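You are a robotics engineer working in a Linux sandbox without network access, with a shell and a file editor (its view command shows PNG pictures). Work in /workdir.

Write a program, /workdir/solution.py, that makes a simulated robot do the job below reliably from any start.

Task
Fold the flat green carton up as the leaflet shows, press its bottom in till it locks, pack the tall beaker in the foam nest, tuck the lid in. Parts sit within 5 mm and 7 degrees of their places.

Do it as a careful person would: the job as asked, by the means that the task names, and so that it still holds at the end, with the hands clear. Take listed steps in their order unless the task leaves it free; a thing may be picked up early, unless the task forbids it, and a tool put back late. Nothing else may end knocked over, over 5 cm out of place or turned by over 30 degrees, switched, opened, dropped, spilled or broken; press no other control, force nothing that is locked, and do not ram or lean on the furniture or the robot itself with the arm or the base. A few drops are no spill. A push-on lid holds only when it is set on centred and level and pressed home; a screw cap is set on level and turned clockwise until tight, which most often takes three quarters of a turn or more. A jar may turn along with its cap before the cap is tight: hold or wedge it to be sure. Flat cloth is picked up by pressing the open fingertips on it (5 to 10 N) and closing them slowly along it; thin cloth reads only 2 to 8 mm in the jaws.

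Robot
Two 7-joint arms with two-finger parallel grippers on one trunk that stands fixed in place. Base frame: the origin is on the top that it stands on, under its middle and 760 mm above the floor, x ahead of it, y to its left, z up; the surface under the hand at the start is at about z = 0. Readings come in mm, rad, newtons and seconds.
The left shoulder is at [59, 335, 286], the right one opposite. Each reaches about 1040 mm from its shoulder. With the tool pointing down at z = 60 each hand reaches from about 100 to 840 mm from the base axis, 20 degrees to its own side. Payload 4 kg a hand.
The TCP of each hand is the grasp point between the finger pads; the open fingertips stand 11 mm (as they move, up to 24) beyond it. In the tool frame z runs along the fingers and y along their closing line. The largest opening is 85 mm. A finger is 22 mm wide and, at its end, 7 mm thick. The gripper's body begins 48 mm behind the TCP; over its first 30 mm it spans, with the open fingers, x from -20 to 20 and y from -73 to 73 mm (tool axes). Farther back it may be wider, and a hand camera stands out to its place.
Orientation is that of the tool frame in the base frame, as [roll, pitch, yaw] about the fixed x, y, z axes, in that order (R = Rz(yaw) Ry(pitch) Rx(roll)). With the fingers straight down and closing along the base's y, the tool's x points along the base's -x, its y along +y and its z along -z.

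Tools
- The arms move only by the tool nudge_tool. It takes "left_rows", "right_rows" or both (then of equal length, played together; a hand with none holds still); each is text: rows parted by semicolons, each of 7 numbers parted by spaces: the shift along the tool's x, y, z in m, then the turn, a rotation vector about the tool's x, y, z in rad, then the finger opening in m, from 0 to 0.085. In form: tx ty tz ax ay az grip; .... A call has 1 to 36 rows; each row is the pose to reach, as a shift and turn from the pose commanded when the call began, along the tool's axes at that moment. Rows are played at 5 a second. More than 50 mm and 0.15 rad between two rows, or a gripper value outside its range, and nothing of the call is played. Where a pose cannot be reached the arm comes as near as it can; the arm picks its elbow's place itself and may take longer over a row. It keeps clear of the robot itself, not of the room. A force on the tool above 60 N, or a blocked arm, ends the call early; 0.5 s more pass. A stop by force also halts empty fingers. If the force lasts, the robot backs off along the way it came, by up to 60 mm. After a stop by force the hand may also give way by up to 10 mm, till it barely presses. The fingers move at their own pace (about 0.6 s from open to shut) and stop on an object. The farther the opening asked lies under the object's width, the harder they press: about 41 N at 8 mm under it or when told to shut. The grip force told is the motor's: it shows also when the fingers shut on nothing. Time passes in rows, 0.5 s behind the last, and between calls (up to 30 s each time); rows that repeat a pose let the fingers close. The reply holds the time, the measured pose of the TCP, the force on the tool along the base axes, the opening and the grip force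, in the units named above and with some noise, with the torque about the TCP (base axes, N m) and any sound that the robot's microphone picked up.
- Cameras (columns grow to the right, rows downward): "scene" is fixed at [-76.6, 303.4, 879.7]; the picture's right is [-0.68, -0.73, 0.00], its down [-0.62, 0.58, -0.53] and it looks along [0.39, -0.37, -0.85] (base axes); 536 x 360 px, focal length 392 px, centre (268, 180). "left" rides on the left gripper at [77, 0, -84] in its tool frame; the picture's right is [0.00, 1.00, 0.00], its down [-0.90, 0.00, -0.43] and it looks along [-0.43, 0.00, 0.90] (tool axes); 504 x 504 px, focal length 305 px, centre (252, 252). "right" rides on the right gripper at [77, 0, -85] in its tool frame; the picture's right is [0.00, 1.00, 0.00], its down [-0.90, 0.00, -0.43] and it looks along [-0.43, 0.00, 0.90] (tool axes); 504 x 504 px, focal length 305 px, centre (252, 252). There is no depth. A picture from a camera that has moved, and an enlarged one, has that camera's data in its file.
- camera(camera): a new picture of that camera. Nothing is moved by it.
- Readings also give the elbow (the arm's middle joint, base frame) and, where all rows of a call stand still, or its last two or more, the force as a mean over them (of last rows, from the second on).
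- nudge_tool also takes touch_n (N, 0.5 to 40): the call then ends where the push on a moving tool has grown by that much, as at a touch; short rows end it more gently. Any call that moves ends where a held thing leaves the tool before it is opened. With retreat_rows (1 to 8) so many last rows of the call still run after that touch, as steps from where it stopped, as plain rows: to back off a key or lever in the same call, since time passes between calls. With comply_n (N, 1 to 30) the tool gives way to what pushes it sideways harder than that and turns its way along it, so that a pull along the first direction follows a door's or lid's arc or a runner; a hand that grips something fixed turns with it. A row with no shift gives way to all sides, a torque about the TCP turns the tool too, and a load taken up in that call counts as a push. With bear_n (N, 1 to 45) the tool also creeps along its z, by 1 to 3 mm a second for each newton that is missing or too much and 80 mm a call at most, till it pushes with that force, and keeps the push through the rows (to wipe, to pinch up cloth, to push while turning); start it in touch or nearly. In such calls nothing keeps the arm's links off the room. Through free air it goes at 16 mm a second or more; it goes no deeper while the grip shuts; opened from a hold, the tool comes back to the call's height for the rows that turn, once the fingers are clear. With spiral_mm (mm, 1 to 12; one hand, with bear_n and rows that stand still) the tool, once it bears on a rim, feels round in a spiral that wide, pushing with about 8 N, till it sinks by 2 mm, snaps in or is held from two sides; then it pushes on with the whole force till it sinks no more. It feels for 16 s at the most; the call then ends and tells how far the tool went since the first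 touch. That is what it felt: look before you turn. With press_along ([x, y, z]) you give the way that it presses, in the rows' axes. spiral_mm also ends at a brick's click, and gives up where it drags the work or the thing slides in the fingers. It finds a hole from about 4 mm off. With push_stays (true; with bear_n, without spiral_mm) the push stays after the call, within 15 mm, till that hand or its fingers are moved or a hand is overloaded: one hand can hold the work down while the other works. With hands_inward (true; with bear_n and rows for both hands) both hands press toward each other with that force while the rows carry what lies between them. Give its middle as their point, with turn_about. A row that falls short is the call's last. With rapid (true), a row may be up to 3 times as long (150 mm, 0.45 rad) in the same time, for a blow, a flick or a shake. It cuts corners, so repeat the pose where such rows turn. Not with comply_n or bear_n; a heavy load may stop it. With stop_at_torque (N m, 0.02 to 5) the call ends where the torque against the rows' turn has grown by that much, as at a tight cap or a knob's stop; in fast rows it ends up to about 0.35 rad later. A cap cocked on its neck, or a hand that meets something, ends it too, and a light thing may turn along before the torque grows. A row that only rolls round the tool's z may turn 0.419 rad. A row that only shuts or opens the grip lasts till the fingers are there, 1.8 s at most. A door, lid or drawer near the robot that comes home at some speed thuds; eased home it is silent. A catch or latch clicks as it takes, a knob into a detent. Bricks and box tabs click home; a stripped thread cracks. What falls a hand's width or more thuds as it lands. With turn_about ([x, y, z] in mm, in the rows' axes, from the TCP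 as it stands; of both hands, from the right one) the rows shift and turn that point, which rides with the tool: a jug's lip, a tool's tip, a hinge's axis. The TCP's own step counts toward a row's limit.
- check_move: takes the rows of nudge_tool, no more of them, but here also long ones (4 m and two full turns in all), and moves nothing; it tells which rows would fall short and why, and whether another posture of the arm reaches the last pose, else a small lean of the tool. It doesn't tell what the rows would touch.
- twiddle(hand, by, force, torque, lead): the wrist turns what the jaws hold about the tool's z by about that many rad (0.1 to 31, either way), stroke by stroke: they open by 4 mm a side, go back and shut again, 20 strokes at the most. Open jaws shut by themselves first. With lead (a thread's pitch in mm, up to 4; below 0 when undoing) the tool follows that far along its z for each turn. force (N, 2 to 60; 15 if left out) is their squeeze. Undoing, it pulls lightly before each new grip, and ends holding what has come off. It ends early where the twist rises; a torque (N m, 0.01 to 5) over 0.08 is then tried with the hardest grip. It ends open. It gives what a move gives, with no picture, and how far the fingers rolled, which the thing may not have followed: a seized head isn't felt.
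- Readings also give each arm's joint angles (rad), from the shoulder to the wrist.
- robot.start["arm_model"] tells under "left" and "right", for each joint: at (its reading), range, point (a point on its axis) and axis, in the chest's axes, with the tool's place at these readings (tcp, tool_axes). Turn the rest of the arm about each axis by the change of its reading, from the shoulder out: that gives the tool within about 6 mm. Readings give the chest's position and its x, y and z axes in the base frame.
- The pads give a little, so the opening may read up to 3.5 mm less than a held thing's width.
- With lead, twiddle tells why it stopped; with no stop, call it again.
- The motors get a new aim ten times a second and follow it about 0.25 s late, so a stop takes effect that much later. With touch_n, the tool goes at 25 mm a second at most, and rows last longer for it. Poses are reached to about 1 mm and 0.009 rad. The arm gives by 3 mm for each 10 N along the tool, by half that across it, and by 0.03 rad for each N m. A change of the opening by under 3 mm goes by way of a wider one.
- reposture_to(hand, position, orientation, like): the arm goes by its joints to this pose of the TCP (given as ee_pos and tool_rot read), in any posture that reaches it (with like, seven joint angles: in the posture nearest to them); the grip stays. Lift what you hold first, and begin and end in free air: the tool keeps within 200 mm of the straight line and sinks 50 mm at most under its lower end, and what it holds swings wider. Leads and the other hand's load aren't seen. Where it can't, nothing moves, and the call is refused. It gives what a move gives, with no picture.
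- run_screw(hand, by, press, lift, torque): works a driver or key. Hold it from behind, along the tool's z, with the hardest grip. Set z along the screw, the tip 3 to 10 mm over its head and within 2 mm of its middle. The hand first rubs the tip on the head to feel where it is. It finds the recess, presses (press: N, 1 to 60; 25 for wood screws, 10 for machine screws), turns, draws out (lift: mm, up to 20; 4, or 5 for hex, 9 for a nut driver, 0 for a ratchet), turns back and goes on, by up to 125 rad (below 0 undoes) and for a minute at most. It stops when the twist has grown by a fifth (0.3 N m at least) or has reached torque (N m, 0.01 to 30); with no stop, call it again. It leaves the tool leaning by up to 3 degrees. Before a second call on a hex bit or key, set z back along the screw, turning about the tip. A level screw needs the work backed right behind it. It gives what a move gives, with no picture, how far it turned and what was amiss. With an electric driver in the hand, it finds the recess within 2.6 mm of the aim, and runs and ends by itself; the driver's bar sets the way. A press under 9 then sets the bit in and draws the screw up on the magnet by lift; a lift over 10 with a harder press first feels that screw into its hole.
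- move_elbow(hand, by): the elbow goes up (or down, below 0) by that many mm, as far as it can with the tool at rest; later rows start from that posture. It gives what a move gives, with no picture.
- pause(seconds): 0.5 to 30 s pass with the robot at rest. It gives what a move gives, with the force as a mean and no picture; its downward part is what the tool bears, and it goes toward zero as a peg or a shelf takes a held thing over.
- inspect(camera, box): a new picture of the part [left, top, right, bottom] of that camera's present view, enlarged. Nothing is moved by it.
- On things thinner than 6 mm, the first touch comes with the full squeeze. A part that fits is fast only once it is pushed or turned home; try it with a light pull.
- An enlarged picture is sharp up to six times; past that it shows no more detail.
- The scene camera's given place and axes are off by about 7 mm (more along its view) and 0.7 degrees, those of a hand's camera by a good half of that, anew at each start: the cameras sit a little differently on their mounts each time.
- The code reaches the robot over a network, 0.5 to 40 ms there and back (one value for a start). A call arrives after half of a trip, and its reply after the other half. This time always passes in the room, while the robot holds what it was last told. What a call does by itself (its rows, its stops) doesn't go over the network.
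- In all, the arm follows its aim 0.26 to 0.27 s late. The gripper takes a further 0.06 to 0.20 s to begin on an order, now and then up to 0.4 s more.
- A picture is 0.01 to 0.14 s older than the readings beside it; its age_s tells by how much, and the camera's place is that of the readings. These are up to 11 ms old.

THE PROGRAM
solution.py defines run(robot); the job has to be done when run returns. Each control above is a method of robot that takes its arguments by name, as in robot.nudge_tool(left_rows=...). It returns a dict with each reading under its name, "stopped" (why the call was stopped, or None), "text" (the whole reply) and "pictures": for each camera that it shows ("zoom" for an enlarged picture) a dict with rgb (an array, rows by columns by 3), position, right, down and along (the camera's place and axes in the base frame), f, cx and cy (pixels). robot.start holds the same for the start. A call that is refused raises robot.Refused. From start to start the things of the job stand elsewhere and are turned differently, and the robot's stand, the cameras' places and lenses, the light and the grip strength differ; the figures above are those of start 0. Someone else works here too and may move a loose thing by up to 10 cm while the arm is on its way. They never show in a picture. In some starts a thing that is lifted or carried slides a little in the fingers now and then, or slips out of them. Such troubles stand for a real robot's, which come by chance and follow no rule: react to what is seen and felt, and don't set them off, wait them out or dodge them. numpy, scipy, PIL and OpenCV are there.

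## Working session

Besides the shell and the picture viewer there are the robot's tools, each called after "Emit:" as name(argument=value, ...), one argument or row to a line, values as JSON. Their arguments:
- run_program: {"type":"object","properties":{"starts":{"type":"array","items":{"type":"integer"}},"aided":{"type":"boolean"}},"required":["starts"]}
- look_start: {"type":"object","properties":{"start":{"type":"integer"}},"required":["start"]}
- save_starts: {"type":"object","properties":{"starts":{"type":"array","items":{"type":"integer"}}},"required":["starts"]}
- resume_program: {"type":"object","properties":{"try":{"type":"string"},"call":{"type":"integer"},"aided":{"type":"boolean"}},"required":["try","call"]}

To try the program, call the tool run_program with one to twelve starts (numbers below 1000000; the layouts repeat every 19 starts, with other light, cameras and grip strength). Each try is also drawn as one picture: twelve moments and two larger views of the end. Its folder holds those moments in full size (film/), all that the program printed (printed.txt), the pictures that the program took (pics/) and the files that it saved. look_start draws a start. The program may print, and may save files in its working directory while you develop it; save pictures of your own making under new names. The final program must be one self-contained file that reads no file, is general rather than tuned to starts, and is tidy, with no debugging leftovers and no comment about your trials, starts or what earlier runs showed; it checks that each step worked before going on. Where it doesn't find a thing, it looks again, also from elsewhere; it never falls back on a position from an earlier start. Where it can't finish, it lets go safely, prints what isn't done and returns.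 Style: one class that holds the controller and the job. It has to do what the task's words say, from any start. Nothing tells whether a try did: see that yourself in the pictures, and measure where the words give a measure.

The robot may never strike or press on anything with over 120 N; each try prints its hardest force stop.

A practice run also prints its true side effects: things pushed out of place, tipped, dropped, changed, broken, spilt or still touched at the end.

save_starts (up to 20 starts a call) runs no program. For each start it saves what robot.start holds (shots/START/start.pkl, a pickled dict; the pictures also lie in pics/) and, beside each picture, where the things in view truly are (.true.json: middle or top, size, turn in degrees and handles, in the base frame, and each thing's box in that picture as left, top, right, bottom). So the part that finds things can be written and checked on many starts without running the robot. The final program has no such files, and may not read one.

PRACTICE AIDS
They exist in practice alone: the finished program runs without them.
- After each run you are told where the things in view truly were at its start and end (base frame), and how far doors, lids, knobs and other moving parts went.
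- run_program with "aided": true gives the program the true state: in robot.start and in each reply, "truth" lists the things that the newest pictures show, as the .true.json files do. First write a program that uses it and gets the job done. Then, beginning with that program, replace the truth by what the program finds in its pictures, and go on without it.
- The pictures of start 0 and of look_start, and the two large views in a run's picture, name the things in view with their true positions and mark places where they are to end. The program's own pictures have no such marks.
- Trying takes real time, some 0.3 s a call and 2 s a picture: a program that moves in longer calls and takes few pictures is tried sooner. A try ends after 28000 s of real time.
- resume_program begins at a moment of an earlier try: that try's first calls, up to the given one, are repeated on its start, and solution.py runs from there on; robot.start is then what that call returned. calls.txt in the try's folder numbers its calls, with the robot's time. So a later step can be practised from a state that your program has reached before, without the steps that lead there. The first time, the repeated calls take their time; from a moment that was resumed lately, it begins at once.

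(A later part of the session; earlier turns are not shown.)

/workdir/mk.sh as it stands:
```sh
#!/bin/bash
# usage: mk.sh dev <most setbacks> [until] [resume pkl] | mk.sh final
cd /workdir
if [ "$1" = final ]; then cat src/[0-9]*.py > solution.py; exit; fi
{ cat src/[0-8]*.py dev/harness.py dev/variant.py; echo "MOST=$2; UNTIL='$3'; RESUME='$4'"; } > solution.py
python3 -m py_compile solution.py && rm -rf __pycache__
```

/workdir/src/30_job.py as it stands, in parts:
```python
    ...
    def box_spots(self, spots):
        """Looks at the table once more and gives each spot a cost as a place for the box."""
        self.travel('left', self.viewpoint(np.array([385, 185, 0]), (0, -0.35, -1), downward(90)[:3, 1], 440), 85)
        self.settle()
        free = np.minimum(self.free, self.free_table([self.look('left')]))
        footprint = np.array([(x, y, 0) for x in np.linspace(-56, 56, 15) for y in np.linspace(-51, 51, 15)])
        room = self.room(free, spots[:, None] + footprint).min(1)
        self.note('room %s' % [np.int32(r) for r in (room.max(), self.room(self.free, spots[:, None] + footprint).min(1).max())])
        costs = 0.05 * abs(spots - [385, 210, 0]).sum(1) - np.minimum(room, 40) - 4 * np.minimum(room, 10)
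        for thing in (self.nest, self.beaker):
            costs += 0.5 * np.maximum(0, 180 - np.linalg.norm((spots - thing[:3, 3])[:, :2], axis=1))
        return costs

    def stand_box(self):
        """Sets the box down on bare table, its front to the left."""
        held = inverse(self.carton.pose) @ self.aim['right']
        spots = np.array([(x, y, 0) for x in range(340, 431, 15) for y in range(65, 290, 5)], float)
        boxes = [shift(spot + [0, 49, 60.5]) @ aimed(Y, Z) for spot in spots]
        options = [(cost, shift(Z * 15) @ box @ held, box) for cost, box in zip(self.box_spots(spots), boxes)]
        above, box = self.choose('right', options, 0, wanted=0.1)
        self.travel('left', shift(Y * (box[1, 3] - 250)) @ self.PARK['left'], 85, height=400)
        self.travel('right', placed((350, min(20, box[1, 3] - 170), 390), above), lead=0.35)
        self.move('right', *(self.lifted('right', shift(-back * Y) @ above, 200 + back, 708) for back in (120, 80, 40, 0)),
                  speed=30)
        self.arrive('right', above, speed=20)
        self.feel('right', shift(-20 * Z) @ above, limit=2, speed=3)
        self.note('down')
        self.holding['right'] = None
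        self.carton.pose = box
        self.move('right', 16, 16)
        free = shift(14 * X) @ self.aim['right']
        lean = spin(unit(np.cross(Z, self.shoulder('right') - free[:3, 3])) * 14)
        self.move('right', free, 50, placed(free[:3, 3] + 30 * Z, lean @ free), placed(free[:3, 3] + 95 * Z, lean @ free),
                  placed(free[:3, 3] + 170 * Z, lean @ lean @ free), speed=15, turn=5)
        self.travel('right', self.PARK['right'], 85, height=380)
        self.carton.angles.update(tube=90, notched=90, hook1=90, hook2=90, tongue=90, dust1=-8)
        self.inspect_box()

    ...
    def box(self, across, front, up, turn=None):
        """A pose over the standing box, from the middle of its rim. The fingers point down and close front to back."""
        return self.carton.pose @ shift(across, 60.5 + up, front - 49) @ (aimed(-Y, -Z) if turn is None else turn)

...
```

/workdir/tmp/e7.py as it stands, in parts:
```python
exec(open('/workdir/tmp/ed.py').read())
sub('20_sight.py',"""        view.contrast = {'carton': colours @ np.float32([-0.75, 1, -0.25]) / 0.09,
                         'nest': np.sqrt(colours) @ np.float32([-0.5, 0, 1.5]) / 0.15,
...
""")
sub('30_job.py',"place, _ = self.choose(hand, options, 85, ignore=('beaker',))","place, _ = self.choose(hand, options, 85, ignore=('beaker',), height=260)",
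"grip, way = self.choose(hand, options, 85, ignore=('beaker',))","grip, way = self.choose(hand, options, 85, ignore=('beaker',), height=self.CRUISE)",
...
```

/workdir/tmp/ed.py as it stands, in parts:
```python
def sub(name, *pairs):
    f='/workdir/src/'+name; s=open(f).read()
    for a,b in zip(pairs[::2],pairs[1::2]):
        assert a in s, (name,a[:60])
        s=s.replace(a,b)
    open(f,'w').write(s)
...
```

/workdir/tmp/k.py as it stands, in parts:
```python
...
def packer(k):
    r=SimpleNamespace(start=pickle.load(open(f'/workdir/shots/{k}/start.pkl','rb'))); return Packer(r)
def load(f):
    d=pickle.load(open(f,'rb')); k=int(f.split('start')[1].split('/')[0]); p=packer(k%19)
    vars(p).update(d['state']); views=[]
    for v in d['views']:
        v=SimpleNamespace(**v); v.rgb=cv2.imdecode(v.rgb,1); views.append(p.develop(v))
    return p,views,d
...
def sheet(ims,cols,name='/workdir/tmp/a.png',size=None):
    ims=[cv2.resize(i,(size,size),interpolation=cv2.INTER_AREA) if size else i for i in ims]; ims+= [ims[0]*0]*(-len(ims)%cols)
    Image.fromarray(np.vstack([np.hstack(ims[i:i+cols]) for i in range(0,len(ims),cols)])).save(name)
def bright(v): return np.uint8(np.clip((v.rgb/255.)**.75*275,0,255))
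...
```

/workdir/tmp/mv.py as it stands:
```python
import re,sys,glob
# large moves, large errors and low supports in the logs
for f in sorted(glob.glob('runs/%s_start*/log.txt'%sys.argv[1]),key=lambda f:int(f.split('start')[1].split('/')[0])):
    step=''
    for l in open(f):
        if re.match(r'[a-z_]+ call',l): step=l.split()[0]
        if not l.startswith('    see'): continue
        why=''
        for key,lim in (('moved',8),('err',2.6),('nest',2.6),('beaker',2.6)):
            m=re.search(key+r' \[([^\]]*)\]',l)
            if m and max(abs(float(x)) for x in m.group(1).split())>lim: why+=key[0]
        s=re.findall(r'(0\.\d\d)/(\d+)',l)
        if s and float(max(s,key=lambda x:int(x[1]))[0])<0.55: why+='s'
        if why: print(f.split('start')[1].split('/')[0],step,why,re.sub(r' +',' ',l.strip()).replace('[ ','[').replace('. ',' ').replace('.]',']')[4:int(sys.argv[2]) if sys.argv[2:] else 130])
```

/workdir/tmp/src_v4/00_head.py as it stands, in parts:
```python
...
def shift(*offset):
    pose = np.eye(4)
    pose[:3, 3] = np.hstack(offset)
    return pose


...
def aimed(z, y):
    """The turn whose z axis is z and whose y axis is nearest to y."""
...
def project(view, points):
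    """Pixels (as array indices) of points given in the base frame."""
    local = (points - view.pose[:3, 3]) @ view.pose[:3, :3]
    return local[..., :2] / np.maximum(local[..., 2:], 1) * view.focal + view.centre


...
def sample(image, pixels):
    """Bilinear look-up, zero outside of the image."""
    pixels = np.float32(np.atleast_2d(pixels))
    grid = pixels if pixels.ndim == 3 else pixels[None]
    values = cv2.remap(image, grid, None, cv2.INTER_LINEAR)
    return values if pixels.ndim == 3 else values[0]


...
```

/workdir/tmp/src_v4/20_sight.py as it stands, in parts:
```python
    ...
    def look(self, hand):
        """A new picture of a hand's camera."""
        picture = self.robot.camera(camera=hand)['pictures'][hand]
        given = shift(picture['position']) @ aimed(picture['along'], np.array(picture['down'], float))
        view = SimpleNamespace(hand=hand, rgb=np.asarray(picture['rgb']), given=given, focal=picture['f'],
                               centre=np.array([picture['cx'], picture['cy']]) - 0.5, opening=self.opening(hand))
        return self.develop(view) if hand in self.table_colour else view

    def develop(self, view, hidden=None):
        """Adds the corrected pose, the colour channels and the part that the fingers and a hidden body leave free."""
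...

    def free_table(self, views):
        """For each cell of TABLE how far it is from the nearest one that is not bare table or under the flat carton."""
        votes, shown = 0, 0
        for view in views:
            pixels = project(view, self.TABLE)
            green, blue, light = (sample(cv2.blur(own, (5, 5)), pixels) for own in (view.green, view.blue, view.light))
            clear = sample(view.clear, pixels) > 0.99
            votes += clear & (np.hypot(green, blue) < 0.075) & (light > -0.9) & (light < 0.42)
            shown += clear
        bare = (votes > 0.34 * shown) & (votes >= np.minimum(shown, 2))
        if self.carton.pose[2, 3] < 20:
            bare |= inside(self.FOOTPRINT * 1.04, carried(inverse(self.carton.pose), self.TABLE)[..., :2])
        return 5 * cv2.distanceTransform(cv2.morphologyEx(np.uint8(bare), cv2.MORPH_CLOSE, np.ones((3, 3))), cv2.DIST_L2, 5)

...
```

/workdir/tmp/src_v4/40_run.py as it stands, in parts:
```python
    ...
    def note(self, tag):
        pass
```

```bash
cd /workdir; export OMP_NUM_THREADS=1 OPENBLAS_NUM_THREADS=1; cat tmp/k.py; cat tmp/ed.py; sed -n 100,135p runs/047_start2025/calls.txt | cut -c1-160; ls runs/047_start2025/pics | head -80 | tr '\n' ' '; ls runs/047_start2025/film; python3 tmp/mv.py 047
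```

```text
import pickle, glob, json, sys, time
exec(''.join(open(f).read() for f in sorted(glob.glob('/workdir/src/[0-8]*.py'))))
from PIL import Image
np.set_printoptions(precision=1, suppress=True, linewidth=200)
def truths(k):
    allt={}
    for f in glob.glob(f'/workdir/shots/{k}/pics/*.true.json'):
        t=json.load(open(f)); t=t if isinstance(t,list) else t.get('things',t)
        for x in t: allt[x['name']]=x
    return allt
def packer(k):
    r=SimpleNamespace(start=pickle.load(open(f'/workdir/shots/{k}/start.pkl','rb'))); return Packer(r)
def load(f):
    d=pickle.load(open(f,'rb')); k=int(f.split('start')[1].split('/')[0]); p=packer(k%19)
    vars(p).update(d['state']); views=[]
    for v in d['views']:
        v=SimpleNamespace(**v); v.rgb=cv2.imdecode(v.rgb,1); views.append(p.develop(v))
    return p,views,d
def thing(d,name): return next((t for t in (d['truth'] or [])[::-1] if t['name']==name),None)
def sheet(ims,cols,name='/workdir/tmp/a.png',size=None):
    ims=[cv2.resize(i,(size,size),interpolation=cv2.INTER_AREA) if size else i for i in ims]; ims+= [ims[0]*0]*(-len(ims)%cols)
    Image.fromarray(np.vstack([np.hstack(ims[i:i+cols]) for i in range(0,len(ims),cols)])).save(name)
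def bright(v): return np.uint8(np.clip((v.rgb/255.)**.75*275,0,255))
def overlay(p,v,faces,zoom=1,col=(255,0,255)):
    im=cv2.resize(bright(v),None,fx=zoom,fy=zoom,interpolation=cv2.INTER_CUBIC); label,_=p.render(v,faces)
    for k,(pose,shape,_) in enumerate(faces):
        near=cv2.dilate(np.uint8(label==k),np.ones((3,3)))
        for q in project(v,carried(pose,shape)):
            if (q>0).all() and (q<503).all() and near[int(q[1]+.5),int(q[0]+.5)]: cv2.circle(im,tuple(np.int32((q+.5)*zoom-.5)),1,col,-1)
    return im
def sub(name, *pairs):
    f='/workdir/src/'+name; s=open(f).read()
    for a,b in zip(pairs[::2],pairs[1::2]):
        assert a in s, (name,a[:60])
        s=s.replace(a,b)
    open(f,'w').write(s)
def method(name, title, text):
    import re
    f='/workdir/src/'+name; s=open(f).read()
    m=re.search(r'(    @staticmethod\n)?    def %s\(.*?(?=\n    def |\n    @|\n    # ---|\Z)'%title, s, re.S); assert m, title
    open(f,'w').write(s[:m.start()]+text.strip('\n')+'\n'+s[m.end():])
100 166.1 s nudge_tool
101 166.1 s camera
102 168.0 s nudge_tool
103 169.1 s pause
104 169.1 s camera
105 171.5 s nudge_tool
106 172.5 s pause
107 172.5 s camera
108 175.4 s nudge_tool
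109 180.4 s nudge_tool
110 182.5 s nudge_tool
111 183.5 s pause
112 183.5 s camera
113 186.7 s nudge_tool
114 192.1 s nudge_tool
115 197.9 s nudge_tool
116 200.4 s nudge_tool
117 203.3 s move_elbow
118 206.4 s nudge_tool
119 207.9 s nudge_tool
120 208.9 s pause
121 209.7 s nudge_tool
122 211.7 s nudge_tool
123 212.7 s pause
124 213.8 s nudge_tool
125 217.8 s nudge_tool
126 223.2 s nudge_tool
127 225.5 s nudge_tool
128 228.0 s nudge_tool
129 229.1 s pause
130 229.1 s camera
131 231.2 s nudge_tool
132 232.9 s nudge_tool
133 235.4 s nudge_tool
134 239.0 s pause
135 241.9 s nudge_tool
000_left.json 000_left.png 000_right.json 000_right.png 000_scene.json 000_scene.png 006_left.json 006_left.png 007_right.json 007_right.png 012_left.json 012_left.png 013_right.json 013_right.png 016_left.json 016_left.png 017_right.json 017_right.png 021_left.json 021_left.png 022_right.json 022_right.png 030_left.json 030_left.png 045_right.json 045_right.png 048_right.json 048_right.png 063_left.json 063_left.png 064_right.json 064_right.png 069_right.json 069_right.png 073_left.json 073_left.png 076_left.json 076_left.png 086_right.json 086_right.png 089_left.json 089_left.png 093_left.json 093_left.png 107_right.json 107_right.png 110_left.json 110_left.png 113_left.json 113_left.png 123_right.json 123_right.png 127_left.json 127_left.png 130_left.json 130_left.png 136_left.json 136_left.png 157_left.json 157_left.png 167_left.json 167_left.png 174_left.json 174_left.png 185_left.json 185_left.png 197_left.json 197_left.png 200_left.json 200_left.png 210_left.json 210_left.png 222_left.json 222_left.png 233_left.json 233_left.png 243_left.json 243_left.png 261_left.json 261_left.png 00_0s.png
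01_34s.png
02_55s.png
03_80s.png
04_104s.png
05_129s.png
06_160s.png
07_192s.png
08_244s.png
09_304s.png
10_359s.png
11_424s.png
2021 open_tube m c49 cart lifted 0.97/318 moved [-1 -0 -19]
2023 open_tube m c41 cart lifted 0.97/341 moved [-3 0 -10]
2025 insert_nest s c154 nest held 0.53/15 moved [0 -1 1]
2027 open_tube m c39 cart lifted 0.96/311 moved [-1 -3 -24]
2028 fold_bottom s c77 cart held 0.51/74 0.54/80 0.54/70 moved [0 -0 0] notched=120
2029 open_tube m c44 cart lifted 0.97/346 moved [2 -1 -9]
2029 insert_nest s c154 nest held 0.51/14 moved [0 -1 1]
2029 insert_nest s c166 nest held 0.53/15 moved [-0 -0 -0]
2030 open_tube m c41 cart lifted 0.95/317 moved [-4 -1 -10]
2030 insert_nest m c165 cart standing 0.96/226 moved [0 -0 23]
2031 insert_nest s c162 nest held 0.50/13 moved [1 -1 1]
```

View /workdir/runs/047_start2025/film.png

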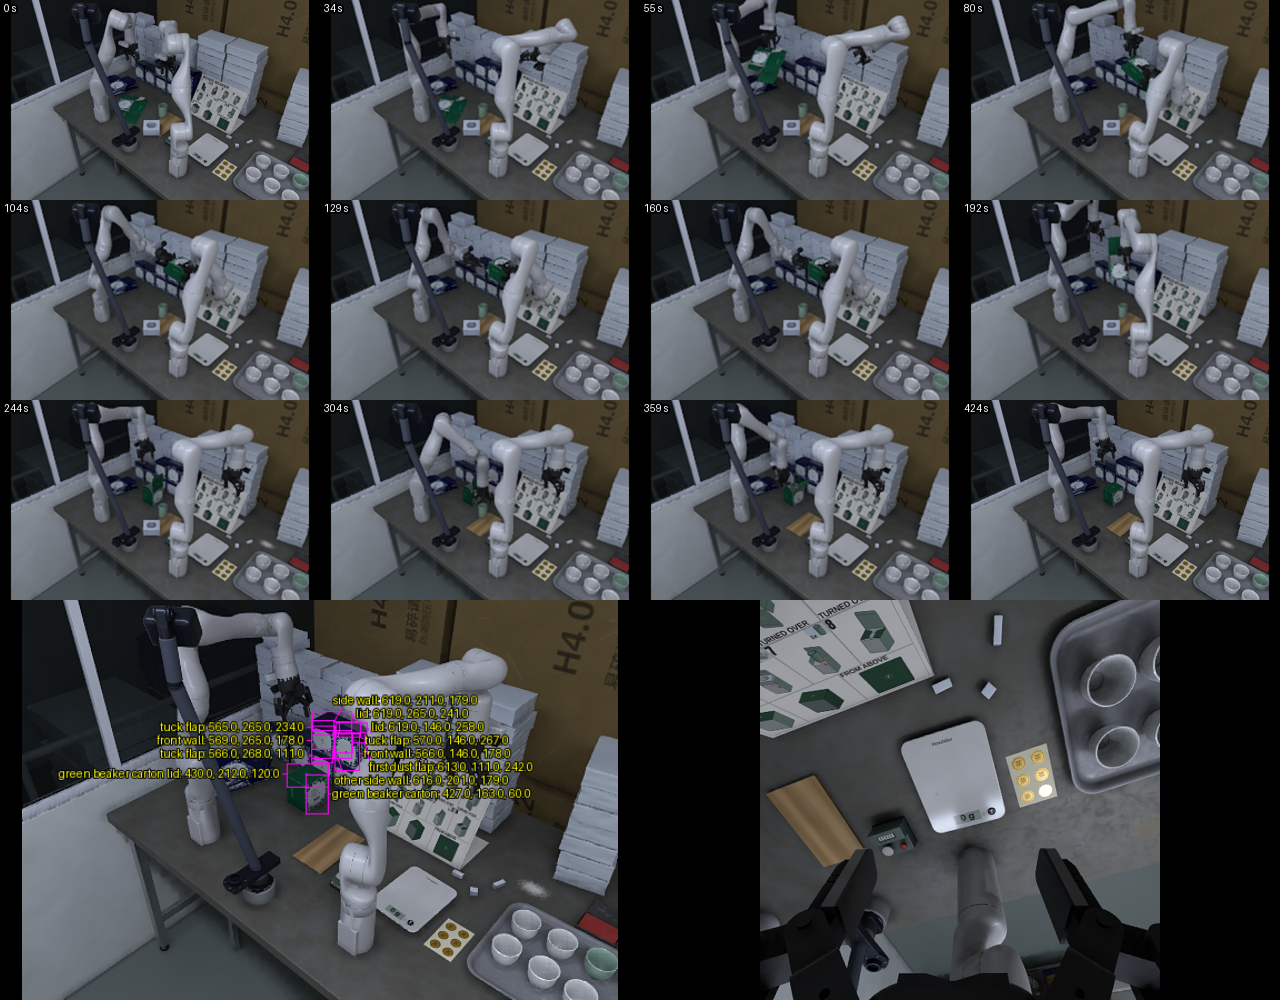

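```bash
cd /workdir; export OMP_NUM_THREADS=1 OPENBLAS_NUM_THREADS=1; cat > tmp/fr.py <<'E'
exec(open('/workdir/tmp/k.py').read())
import os
def ck(f):
    d=pickle.load(open(f,'rb')); k=int(f.split('start')[1].split('/')[0]); p=packer(k%19); vars(p).update(d); return p
def cams(run):
    calls=[l.split()[0] for l in open(run+'/calls.txt') if 'camera' in l]
    pics=sorted(f for f in glob.glob(run+'/pics/*.png') if not os.path.basename(f).startswith('000'))
    return dict(zip(map(int,calls),pics))
def pic(p,f,opening=85):
    j=json.load(open(f[:-4]+'.json')); hand=f.split('_')[-1][:-4]
    g=lambda *k: next(j[x] for x in k if x in j)
    given=shift(j['position'])@aimed(j['along'],np.array(j['down'],float))
    v=SimpleNamespace(hand=hand,rgb=np.array(Image.open(f).convert('RGB')),given=given,focal=j['f'],centre=np.array([j['cx'],j['cy']])-.5,opening=opening)
    return p.develop(v)
if __name__=='__main__':
    ims=[]
    for run in sorted(glob.glob('/workdir/runs/047*')):
        f=glob.glob(run+'/ckpt_*_stand_box.pkl')[0]; p=ck(f); c=p.calls
        cs=cams(run); v=pic(p,cs[min(k for k in cs if k>c)])
        new=p.free_table([v]); q=ck(glob.glob(run+'/ckpt_*_flare_flaps.pkl')[0]); b=q.box(0,0,0)[:3,3]
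        im=np.dstack([(p.free>0)*200,(new>0)*200,np.zeros_like(new)]).astype(np.uint8)
        cx,cy=(b[0]-40)/5,(b[1]+400)/5
        cv2.rectangle(im,(int(cy-10),int(cx-11)),(int(cy+10),int(cx+11)),(0,0,255),1)
        im=cv2.resize(im[::-1,::-1][:,20:150],None,fx=2,fy=2,interpolation=0); ims.append(np.hstack([im,cv2.resize(bright(v),(240,240))])); print(run[-4:],b)
    sheet(ims,3)
E
cat runs/047_start2025/pics/130_left.json | head -c 600; python3 tmp/fr.py
```

```text
{"position": [437.0, 141.5, 564.2], "right": [-0.9953, 0.0975, 0.0024], "down": [0.0861, 0.8907, -0.4465], "along": [-0.0456, -0.4441, -0.8948], "f": 305.2, "cx": 252.0, "cy": 252.0, "age_s": 0.048}2021 [385.5 241.8 121. ]
2022 [386.  257.8 121.1]
2023 [383.3 178.9 121.1]
2024 [384.4 209.3 121. ]
2025 [427.9 213.6 121.1]
2026 [378.5 180.1 121. ]
2027 [384.2 225.2 121. ]
2028 [338.7 279.7 121. ]
2029 [386.1 210.  120.9]
2030 [386.5 210.1 121. ]
2031 [339.7 280.1 121. ]
2032 [384.6 207.8 121. ]
```

View /workdir/tmp/a.png

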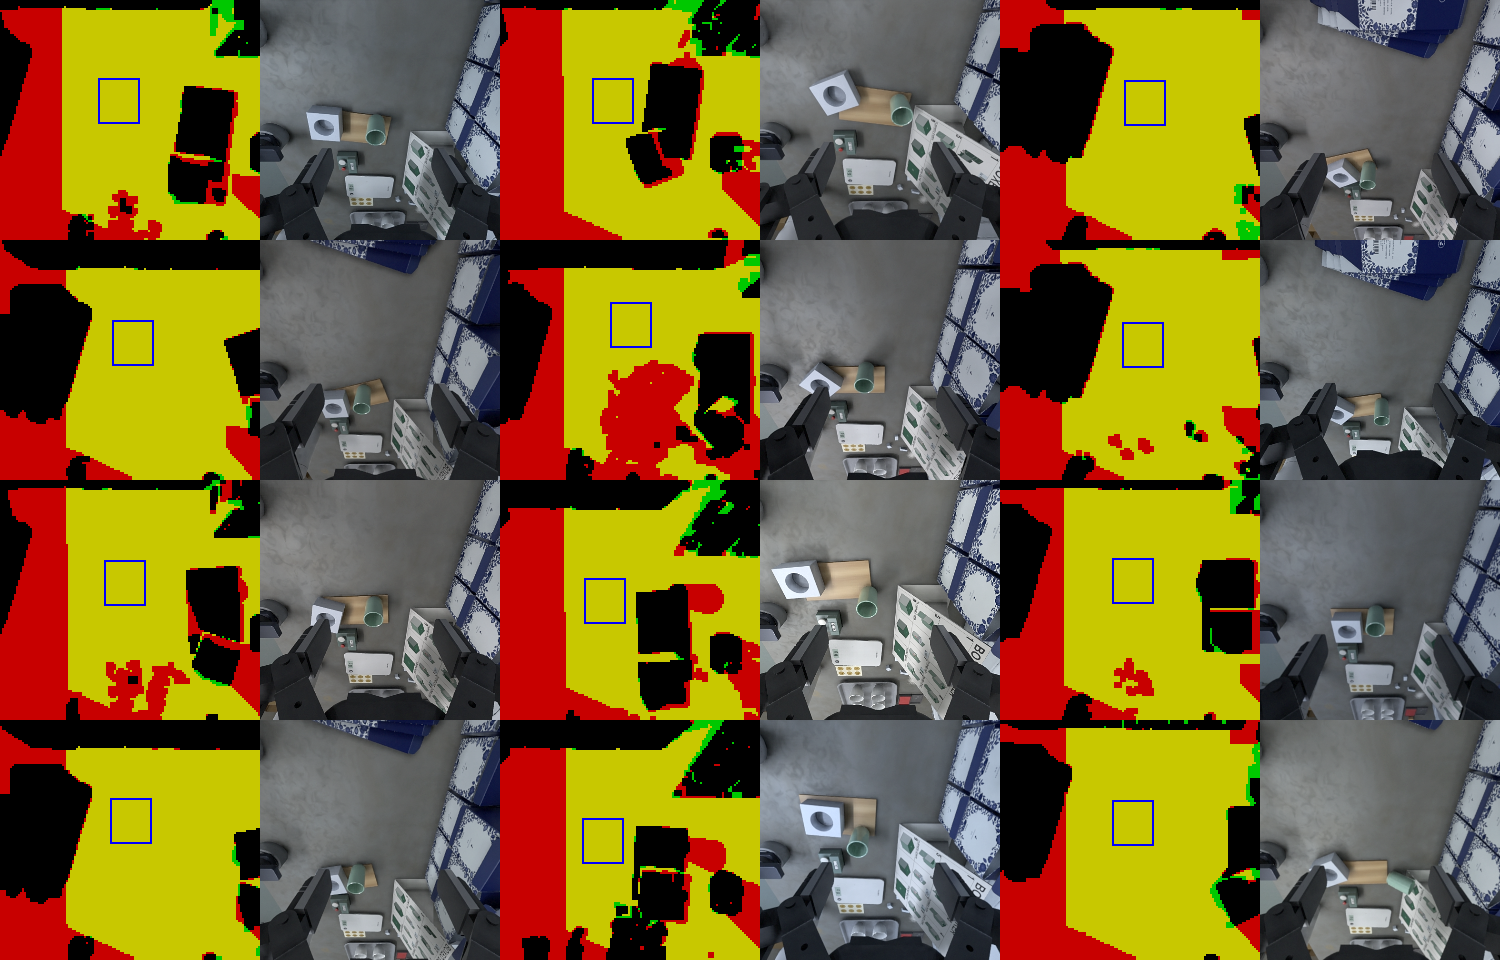

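```bash
cd /workdir; export OMP_NUM_THREADS=1 OPENBLAS_NUM_THREADS=1; cat > tmp/fr2.py <<'E'
__name__='x'
exec(open('/workdir/tmp/fr.py').read())
ims=[]
for run in sorted(glob.glob('/workdir/runs/047*')):
    f=glob.glob(run+'/ckpt_*_stand_box.pkl')[0]; p=ck(f); c=p.calls
    cs=cams(run); v=pic(p,cs[min(k for k in cs if k>c)])
    px=project(v,p.TABLE); g,b,l=(sample(cv2.blur(o,(5,5)),px) for o in (v.green,v.blue,v.light)); cl=sample(v.clear,px)>.99
    m=cl&(p.free>25)&(p.TABLE[...,0]>200)&(p.TABLE[...,0]<480)&(p.TABLE[...,1]>60)&(p.TABLE[...,1]<340)
    print(run[-4:], 'light', np.percentile(l[m],[0,50,99,100]).round(2).tolist(), 'chroma', np.percentile(np.hypot(g,b)[m],[50,99,100]).round(3).tolist())
    if run[-2:] in ('25','31','28'):
        ims+=[bright(v), cv2.applyColorMap(np.uint8(np.clip((v.light+.5)*128,0,255)),cv2.COLORMAP_JET)[...,::-1], cv2.applyColorMap(np.uint8(np.clip(np.hypot(cv2.blur(v.green,(5,5)),cv2.blur(v.blue,(5,5)))*255/.2,0,255)),cv2.COLORMAP_JET)[...,::-1]]
sheet(ims,3,size=380)
E
python3 tmp/fr2.py 2>&1 | cut -c1-200
```

```text
2021 light [-0.43, 0.07, 0.31, 0.35] chroma [0.01, 0.031, 0.041]
2022 light [-0.55, -0.06, 0.17, 0.8] chroma [0.008, 0.037, 0.114]
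2023 light [-0.16, 0.1, 0.3, 0.34] chroma [0.011, 0.035, 0.048]
2024 light [-0.16, 0.08, 0.26, 0.29] chroma [0.012, 0.034, 0.049]
2025 light [-0.22, 0.3, 0.6, 0.64] chroma [0.012, 0.034, 0.041]
2026 light [-0.07, 0.2, 0.41, 0.44] chroma [0.012, 0.033, 0.039]
2027 light [-0.11, 0.18, 0.4, 0.42] chroma [0.01, 0.032, 0.049]
2028 light [-0.39, 0.09, 0.3, 0.73] chroma [0.009, 0.031, 0.045]
2029 light [-0.26, 0.17, 0.41, 0.45] chroma [0.01, 0.031, 0.045]
2030 light [-0.02, 0.18, 0.38, 0.4] chroma [0.013, 0.036, 0.047]
2031 light [-0.26, 0.03, 0.3, 0.36] chroma [0.008, 0.031, 0.038]
2032 light [-0.17, 0.08, 0.32, 0.34] chroma [0.011, 0.039, 0.058]
```

View /workdir/tmp/a.png

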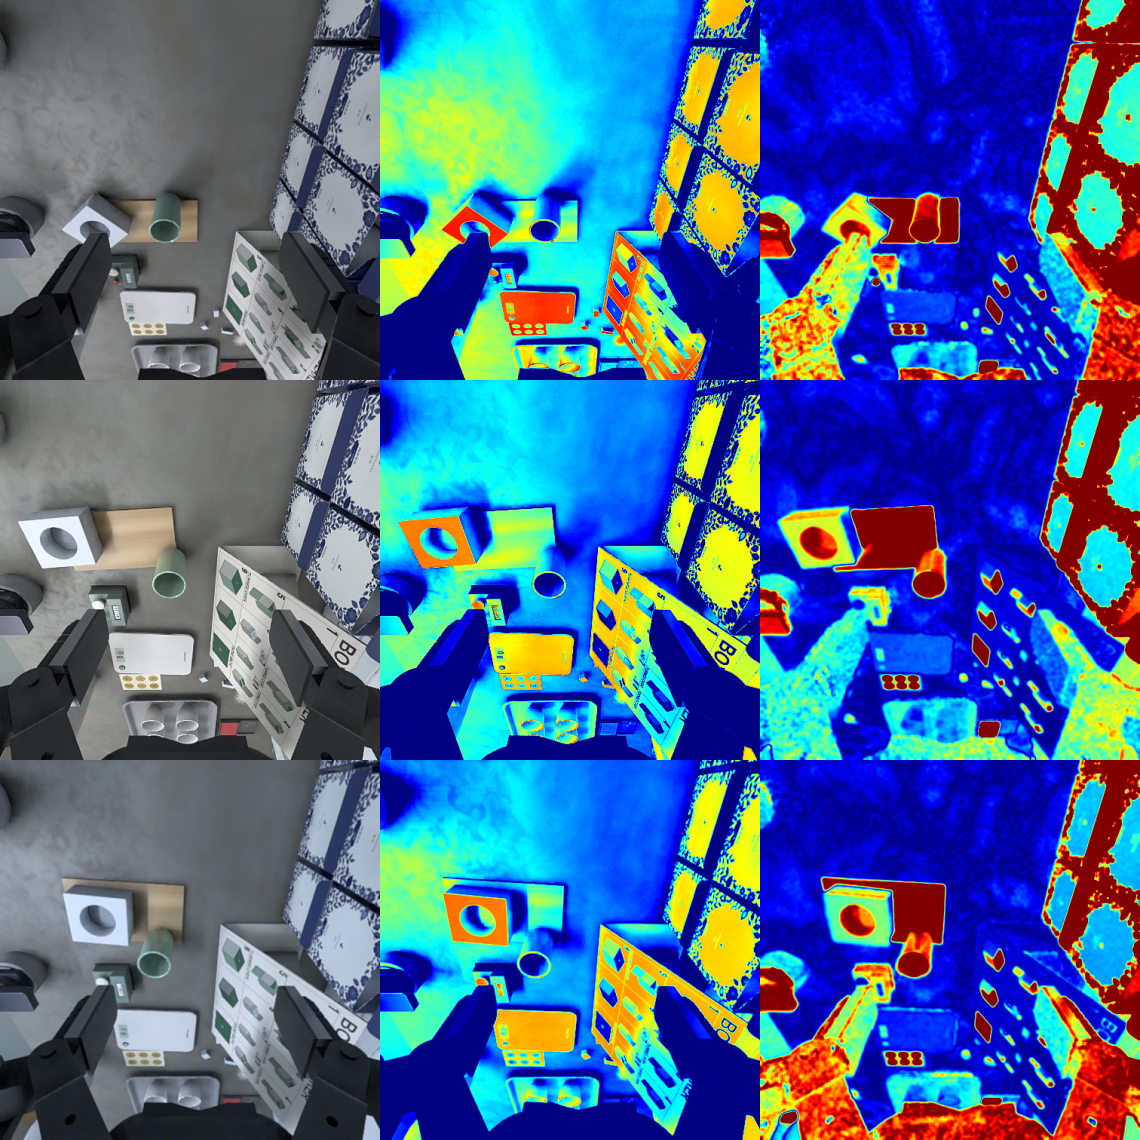

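```bash
cd /workdir; for d in runs/042_start*; do echo $(basename $d) $(grep -E '^    (shut|closed)' $d/log.txt | sed -E 's/(dust|hook|notched|tongue|tube)[0-9]?=[-0-9]+ //g' | cut -c1-120); done; sed -n '/^insert_nest/,/^pick_beaker/p' runs/047_start2029/log.txt | cut -c1-170; sed -n '/^insert_nest/,/^pick_beaker/p' runs/047_start2030/log.txt | cut -c1-170; grep -H -E 'thud|blocked|SHORT|reposture' runs/047*/log.txt | cut -c10-130
```

```text
042_start1002 shut True c218 t393 lid=90 tuck=98 ([345.0, 226.0, 60.0], 177.0, 90) F [-0. -0.1 0.5] [-0. -0. 0.1] op 0.1 84.7 closed c222 t400 lid=90 tuck=98 None F [-0.3 0.2 0. ] [ 0.1 0.2 -0.1] op 85.5 84.7
042_start1004 shut True c221 t398 lid=90 tuck=96 ([389.0, 197.0, 60.0], 176.0, 90) F [-0.3 0.1 0.7] [-0.1 0.1 -0.1] op 0.0 85.0 closed c225 t405 lid=90 tuck=96 None F [0. 0.1 0. ] [0.2 0. 0.2] op 84.8 85.0
042_start1007 shut True c217 t382 lid=90 tuck=96 ([385.0, 157.0, 60.0], 176.0, 90) F [-0.2 -0.2 0.6] [-0.1 -0.1 -0. ] op 0.1 84.7 closed c221 t389 lid=90 tuck=96 None F [ 0.3 -0.1 0.2] [-0. -0. 0.1] op 85.1 84.7
042_start1011
042_start21 shut True c218 t389 lid=90 tuck=98 ([382.0, 127.0, 60.0], 177.0, 90) F [-0. 0.1 0.3] [ 0.1 0. -0.1] op 0.1 84.8 closed c222 t396 lid=90 tuck=98 None F [-0.3 -0.3 0.1] [0.1 0.1 0.3] op 85.6 84.8
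042_start25 shut True c215 t386 lid=90 tuck=98 ([382.0, 159.0, 60.0], 176.0, 90) F [ 0.2 -0.2 0.4] [ 0.1 -0. 0. ] op 0.0 84.8 closed c219 t392 lid=90 tuck=98 None F [ 0.1 0. -0.2] [-0.3 0.1 0.1] op 84.7 84.8
042_start27 shut True c226 t409 lid=90 tuck=97 ([392.0, 202.0, 60.0], 178.0, 90) F [-0.3 0. 0.9] [-0.2 0. -0.1] op 0.0 84.5 closed c230 t415 lid=90 tuck=97 ([392.0, 202.0, 60.0], 178.0, 90) F [-0.1 0. 0. ] [-0.2 0.1 -0.1] op 84.8 84.5
042_start37 shut True c250 t455 lid=90 tuck=98 ([383.0, 159.0, 60.0], 178.0, 90) F [-0.2 0.2 0.4] [-0.1 0. 0. ] op 0.0 85.6 closed c254 t461 lid=90 tuck=98 ([383.0, 159.0, 60.0], 178.0, 90) F [0.2 0.2 0.1] [ 0. -0.1 0.2] op 85.3 85.6
042_start50013 shut True c226 t408 lid=90 tuck=98 ([387.0, 163.0, 60.0], 178.0, 90) F [-0.4 0. 0.8] [0. 0.1 0.1] op 0.0 84.8 closed c230 t414 lid=90 tuck=98 None F [-0. 0.2 0.3] [-0.2 -0.1 -0.1] op 84.8 84.8
042_start50016 shut True c228 t417 lid=90 tuck=98 ([400.0, 199.0, 60.0], 177.0, 90) F [-0.3 -0.1 0.7] [-0. 0. -0.] op 0.0 84.5 closed c232 t424 lid=90 tuck=98 None F [-0.2 -0. -0. ] [-0.2 0.1 0.1] op 84.7 84.5
insert_nest call 151 t 260.4
    see c154 nest held 0.51/14 moved [ 0. -1.  1.]
    see c154 cart standing 0.85/125 moved [ 0. -0. -0.]
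SETBACK c161 the nest caught on the rim
recover call 161 t 276.9
insert_nest call 163 t 280.7
    see c166 nest held 0.53/15 moved [-0. -0. -0.]
    see c166 cart standing 0.86/129 moved [ 1. -0. -0.]
    see c177 cart standing 0.93/209 moved [-0.  0.  1.]
pick_beaker call 177 t 302.9
insert_nest call 150 t 265.2
    see c154 nest held 0.62/19 moved [ 4. -0.  1.]
    see c154 cart standing 0.94/97 moved [ 0. -0. -0.]
    see c165 cart standing 0.96/226 moved [ 0. -0. 23.]
pick_beaker call 165 t 296.0
start2025/log.txt:      call 202 nudge_tool ['heard: thud, thud, thud']
start2031/log.txt:      call 20 reposture_to []
```

```bash
cd /workdir; sed -n '/^insert_nest/,/^pick_beaker/p' runs/042_start1004/log.txt | cut -c1-260; sed -n 150,166p runs/047_start2030/calls.txt; grep -H JUMP runs/04[0-6]*/log.txt | cut -c6-190 | grep carton | head -20
```

```text
insert_nest call 143 t 245.8
    see c147 nest held 0.66/25 moved [ 2. -2.  1.] nest [-1.6 -1.1  0.5] -1 1 1
    see c147 cart standing 0.92/92 moved [ 0. -0. -0.]
    nest c152 t265 dust1=-16 dust2=-16 hook1=90 hook2=90 notched=90 tongue=90 tube=89 ([389.0, 163.0, 60.0], -179.0, 90) F [-0.6  0.1 -0.3] [-0.3 -0.8  0.1] op 17.6 85.0 ('nest', [389.0, 213.0, 155.0], 7)
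    nest in c153 t269 dust1=-16 dust2=-16 hook1=90 hook2=90 notched=90 tongue=90 tube=89 ([389.0, 163.0, 60.0], -179.0, 90) F [ 0.4 -0.9  0.7] [-0.2 -0.4 -0.4] op 17.6 85.0 ('nest', [388.0, 213.0, 114.0], 1)
    see c158 cart standing 0.97/228 moved [-5. -0. 32.] err [-0.8 -0.2 -0.1] [ 1. -0. -0.]
pick_beaker call 158 t 276.4
150 265.2 s nudge_tool
151 271.3 s nudge_tool
152 274.8 s nudge_tool
153 275.9 s pause
154 275.9 s camera
155 279.3 s nudge_tool
156 280.6 s nudge_tool
157 281.6 s pause
158 282.4 s nudge_tool
159 284.1 s nudge_tool
160 288.0 s nudge_tool
161 289.6 s nudge_tool
162 291.1 s nudge_tool
163 295.0 s nudge_tool
164 296.0 s pause
165 296.0 s camera
166 299.5 s nudge_tool
046_start2013/log.txt:      JUMP carton (27, [424.0, 188.0, 0.0], 6.0, 0) (28, [337.0, 187.0, 0.0], 4.0, 0) nudge_tool
046_start2013/log.txt:      JUMP carton (42, [336.0, 188.0, 0.0], 4.0, 0) (43, [338.0, 183.0, 41.0], 4.0, 13) nudge_tool
046_start2015/log.txt:      JUMP carton (25, [335.0, 315.0, 2.0], -149.0, 2) (26, [408.0, 286.0, 2.0], -149.0, 1) nudge_tool
046_start2015/log.txt:      JUMP carton (38, [409.0, 286.0, 1.0], -149.0, 0) (39, [406.0, 288.0, 46.0], -149.0, 11) nudge_tool
046_start2017/log.txt:      JUMP carton (30, [271.0, 124.0, 0.0], 34.0, 0) (31, [274.0, 120.0, 41.0], 34.0, 13) nudge_tool
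046_start2019/log.txt:      JUMP carton (27, [228.0, 299.0, 0.0], -160.0, 0) (28, [399.0, 323.0, 0.0], -150.0, 0) nudge_tool
046_start2019/log.txt:      JUMP carton (41, [398.0, 324.0, 0.0], -150.0, 0) (42, [396.0, 327.0, 41.0], -150.0, 13) nudge_tool
```

```bash
cd /workdir; python3 - <<'E'
exec(open('tmp/ed.py').read())
sub('20_sight.py', "def free_table(self, views):", "def free_table(self, views, glare=0.42):", "(light < 0.42)", "(light < glare)")
sub('30_job.py', "self.free_table([self.look('left')]))", "self.free_table([self.look('left')], glare=0.85))", "range(340, 431, 15)", "range(340, 401, 15)")
E
cat > dev/variant.py <<'E'
def variant(p):
    old = p.move
    def move(hand, *steps, **kw):
        if p.step == 'insert_nest' and steps == (40, 40, 40):
            for g in (18, 22, 26, 32, 40):
                old(hand, g); p.note('g%d nest' % g)
            return
        if p.step == 'insert_nest' and p.holding['left'] is None and kw.get('speed') == 25:
            for k in range(3):
                old(hand, shift(Z * 10) @ p.aim[hand], **kw); p.note('up nest')
            return old(hand, shift(Z * 90) @ p.aim[hand], **kw)
        old(hand, *steps, **kw)
    p.move = move
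E
./mk.sh dev 3 pick_beaker 047_start2030/ckpt_150_insert_nest.pkl; grep -n "resume\|try" runs/047_start2030/printed.txt | head
```

```text
(no output)
```

Emit:
resume_program(
  try="047_start2030",
  call=150,
  aided=true,
)

```text
start 2030: the program ran to its end; ended at 274 s after 6 calls; force stops 0; side effects: beaker nest is still touched; picture: runs/048_start2030/film.png
truly, at the start (base frame, mm): green beaker carton middle [205.0, 151.0, 0.0], turned -2.0 degrees; foam nest middle [202.0, -112.0, 32.0], turned 101.0 degrees; tall beaker middle [303.0, -68.0, 54.0], turned -70.0 degrees; front wall middle [568.0, -71.0, 178.0], turned to 90.0 degrees (shut 0.0, open 90.0); first dust flap middle [614.0, -106.0, 242.0], turned to 80.0 degrees (shut 90.0, open 0.0); lid middle [622.0, -72.0, 259.0], turned to 67.0 degrees (shut 90.0, open -15.0); second dust flap middle [616.0, -37.0, 242.0], turned to 80.0 degrees (shut 90.0, open 0.0); tuck flap middle [562.0, -65.0, 111.0], turned to 58.0 degrees (shut 90.0, open 0.0); tuck flap middle [557.0, 163.0, 235.0], turned to 63.0 degrees (shut 90.0, open 0.0); side wall middle [617.0, -126.0, 179.0], turned to 90.0 degrees (shut 0.0, open 90.0); second dust flap middle [608.0, 197.0, 239.0], turned to 88.5 degrees (shut 90.0, open 0.0); front wall middle [566.0, 46.0, 178.0], turned to 89.9 degrees (shut 0.0, open 90.0); notched bottom flap middle [598.0, -71.0, 123.0], turned to 89.8 degrees (shut 90.0, open 0.0); other side wall middle [619.0, -17.0, 179.0], turned to 90.0 degrees (shut 0.0, open 90.0); side wall middle [616.0, -9.0, 179.0], turned to 89.9 degrees (shut 0.0, open 90.0); tuck flap middle [570.0, 285.0, 133.0], turned to 86.0 degrees (shut 90.0, open 0.0)
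truly, at the end (base frame, mm): foam nest middle [202.0, -108.0, 302.0], turned 105.0 degrees; tall beaker middle [303.0, -68.0, 54.0], turned -70.0 degrees; count key middle [189.0, -258.0, 37.0], slid to -0.0 (shut 0.0, open 5.0); beaker board middle [255.0, -130.0, 4.0], turned -80.0 degrees; zero key middle [189.0, -297.0, 37.0], slid to -0.0 (shut 0.0, open 5.0); tally counter middle [205.0, -275.0, 23.0], turned -90.0 degrees; boxed beaker leaflet middle [535.0, -303.0, 124.0], turned -90.0 degrees; tuck flap middle [572.0, -71.0, 270.0], turned to 78.0 degrees (shut 90.0, open 0.0); check scale middle [285.0, -460.0, 9.0], turned -93.0 degrees; first dust flap middle [614.0, -106.0, 242.0], turned to 80.0 degrees (shut 90.0, open 0.0); green beaker carton first dust flap middle [326.0, 215.0, 138.0], turned to -17.2 degrees (shut 90.0, open 0.0); foam offcut middle [465.0, -500.0, 7.0], turned -87.0 degrees; side wall middle [617.0, -126.0, 179.0], turned to 90.0 degrees (shut 0.0, open 90.0); foam offcut middle [430.0, -575.0, 9.0], turned -57.0 degrees; lid middle [622.0, -72.0, 259.0], turned to 67.0 degrees (shut 90.0, open -15.0); front wall middle [568.0, -71.0, 178.0], turned to 90.0 degrees (shut 0.0, open 90.0)
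truly, parts that move: front wall turns from 0 (shut) to 90 (open) degrees: 90 at the start, 90 to 90 on the way, 90 at the end; first dust flap turns from 90 (shut) to 0 (open) degrees: 80 at the start, 80 to 82 on the way, 80 at the end; lid turns from 90 (shut) to -15 (open) degrees: 67 at the start, 2.4 to 87.2 on the way, 67 at the end; second dust flap turns from 90 (shut) to 0 (open) degrees: 80 at the start, 80 to 80 on the way, 80 at the end; tuck flap turns from 90 (shut) to 0 (open) degrees: 58 at the start, 58 to 58 on the way, 58 at the end; tuck flap turns from 90 (shut) to 0 (open) degrees: 63 at the start, 63 to 63 on the way, 63 at the end; side wall turns from 0 (shut) to 90 (open) degrees: 90 at the start, 90 to 90 on the way, 90 at the end; second dust flap turns from 90 (shut) to 0 (open) degrees: 88.5 at the start, 88.5 to 88.5 on the way, 88.5 at the end
insert nest: The truth value of an array with more than one element is ambiguous. Use a.any() or a.all()
insert nest: The truth value of an array with more than one element is ambiguous. Use a.any() or a.all()
insert nest: The truth value of an array with more than one element is ambiguous. Use a.any() or a.all()
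```

```bash
cd /workdir; sed -i "s/steps == (40, 40, 40)/len(steps) == 3 and np.isscalar(steps[0])/" dev/variant.py; ./mk.sh dev 1 pick_beaker 047_start2030/ckpt_150_insert_nest.pkl
```

```text
(no output)
```

Emit:
resume_program(
  try="047_start2030",
  call=150,
  aided=true,
)

```text
start 2030: the program ran to its end; ended at 279 s after 5 calls; force stops 0; side effects: none; picture: runs/049_start2030/film.png
truly, at the start (base frame, mm): green beaker carton middle [205.0, 151.0, 0.0], turned -2.0 degrees; foam nest middle [202.0, -112.0, 32.0], turned 101.0 degrees; tall beaker middle [303.0, -68.0, 54.0], turned -70.0 degrees; front wall middle [568.0, -71.0, 178.0], turned to 90.0 degrees (shut 0.0, open 90.0); first dust flap middle [614.0, -106.0, 242.0], turned to 80.0 degrees (shut 90.0, open 0.0); lid middle [622.0, -72.0, 259.0], turned to 67.0 degrees (shut 90.0, open -15.0); second dust flap middle [616.0, -37.0, 242.0], turned to 80.0 degrees (shut 90.0, open 0.0); tuck flap middle [562.0, -65.0, 111.0], turned to 58.0 degrees (shut 90.0, open 0.0); tuck flap middle [557.0, 163.0, 235.0], turned to 63.0 degrees (shut 90.0, open 0.0); side wall middle [617.0, -126.0, 179.0], turned to 90.0 degrees (shut 0.0, open 90.0); second dust flap middle [608.0, 197.0, 239.0], turned to 88.5 degrees (shut 90.0, open 0.0); front wall middle [566.0, 46.0, 178.0], turned to 89.9 degrees (shut 0.0, open 90.0); notched bottom flap middle [598.0, -71.0, 123.0], turned to 89.8 degrees (shut 90.0, open 0.0); other side wall middle [619.0, -17.0, 179.0], turned to 90.0 degrees (shut 0.0, open 90.0); side wall middle [616.0, -9.0, 179.0], turned to 89.9 degrees (shut 0.0, open 90.0); tuck flap middle [570.0, 285.0, 133.0], turned to 86.0 degrees (shut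 90.0, open 0.0)
truly, at the end (base frame, mm): foam nest middle [216.0, 106.0, 24.0], turned -59.0 degrees; tall beaker middle [303.0, -68.0, 54.0], turned -70.0 degrees; tuck flap middle [570.0, 46.0, 267.0], turned to 87.0 degrees (shut 90.0, open 0.0); boxed beaker leaflet middle [535.0, -303.0, 124.0], turned -90.0 degrees; lid middle [610.0, 163.0, 242.0], turned to 87.2 degrees (shut 90.0, open -15.0); second dust flap middle [613.0, 81.0, 242.0], turned to 80.0 degrees (shut 90.0, open 0.0); lid middle [619.0, 46.0, 258.0], turned to 68.5 degrees (shut 90.0, open -15.0); tuck flap middle [572.0, -71.0, 270.0], turned to 78.0 degrees (shut 90.0, open 0.0); check scale middle [285.0, -460.0, 9.0], turned -93.0 degrees; first dust flap middle [614.0, -106.0, 242.0], turned to 80.0 degrees (shut 90.0, open 0.0); front wall middle [566.0, 46.0, 178.0], turned to 89.9 degrees (shut 0.0, open 90.0); foam offcut middle [465.0, -500.0, 7.0], turned -87.0 degrees; first dust flap middle [612.0, 11.0, 242.0], turned to 80.0 degrees (shut 90.0, open 0.0); side wall middle [610.0, 108.0, 179.0], turned to 89.9 degrees (shut 0.0, open 90.0); zero key middle [189.0, -297.0, 37.0], slid to -0.0 (shut 0.0, open 5.0); side wall middle [617.0, -126.0, 179.0], turned to 90.0 degrees (shut 0.0, open 90.0)
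truly, parts that move: front wall turns from 0 (shut) to 90 (open) degrees: 90 at the start, 90 to 90 on the way, 90 at the end; first dust flap turns from 90 (shut) to 0 (open) degrees: 80 at the start, 80 to 80 on the way, 80 at the end; lid turns from 90 (shut) to -15 (open) degrees: 67 at the start, 67 to 67 on the way, 67 at the end; second dust flap turns from 90 (shut) to 0 (open) degrees: 80 at the start, 80 to 80 on the way, 80 at the end; tuck flap turns from 90 (shut) to 0 (open) degrees: 58 at the start, 58 to 58 on the way, 58 at the end; tuck flap turns from 90 (shut) to 0 (open) degrees: 63 at the start, 63 to 63 on the way, 63 at the end; side wall turns from 0 (shut) to 90 (open) degrees: 90 at the start, 90 to 90 on the way, 90 at the end; second dust flap turns from 90 (shut) to 0 (open) degrees: 88.5 at the start, 88.5 to 88.5 on the way, 88.5 at the end
insert nest: the left hand was stopped: stopped in row 14 (left hand): the held thing left the tool; the commanded pose is now the measured one
```

```bash
cd /workdir; cat $(ls -d runs/*_start2030 | tail -1)/log.txt | sed -E 's/(dust|hook|notched|tongue|tube)[0-9]?=[-0-9]+ //g' | cut -c1-200
```

```text
insert_nest call 150 t 265.2
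      call 152 nudge_tool ['heard: thud', 'stopped in row 14 (left hand): the held thing left the tool; the commanded pose is now the measured one']
SETBACK c153 the left hand was stopped: stopped in row 14 (left hand): the held thing left the tool; the commanded pose is now the measured one
    fail nest beaker c153 t276  None F [0.1 0.1 0. ] [ 0.1  0.1 -0.2] op 7.3 84.6 ('nest', [216.0, 106.0, 24.0], 0) ('beaker', [303.0, -68.0, 54.0], 0)
recover call 153 t 275.5
survey call 155 t 278.9
    end nest beaker c155 t279  None F [-0.4  0.2  0.1] [0.7 0.1 0.2] op 21.3 84.6 ('nest', [216.0, 106.0, 24.0], 0) ('beaker', [303.0, -68.0, 54.0], 0)
UNFINISHED 278.9
```

```bash
cd /workdir; ./mk.sh dev 3 pick_beaker 047_start2030/ckpt_150_insert_nest.pkl; cat runs/049_start2030/calls.txt | tail -7
```

```text
149 264.1 s nudge_tool
150 265.2 s nudge_tool
151 271.3 s nudge_tool
152 274.5 s nudge_tool
153 275.5 s pause
154 276.6 s pause
155 278.9 s nudge_tool
```

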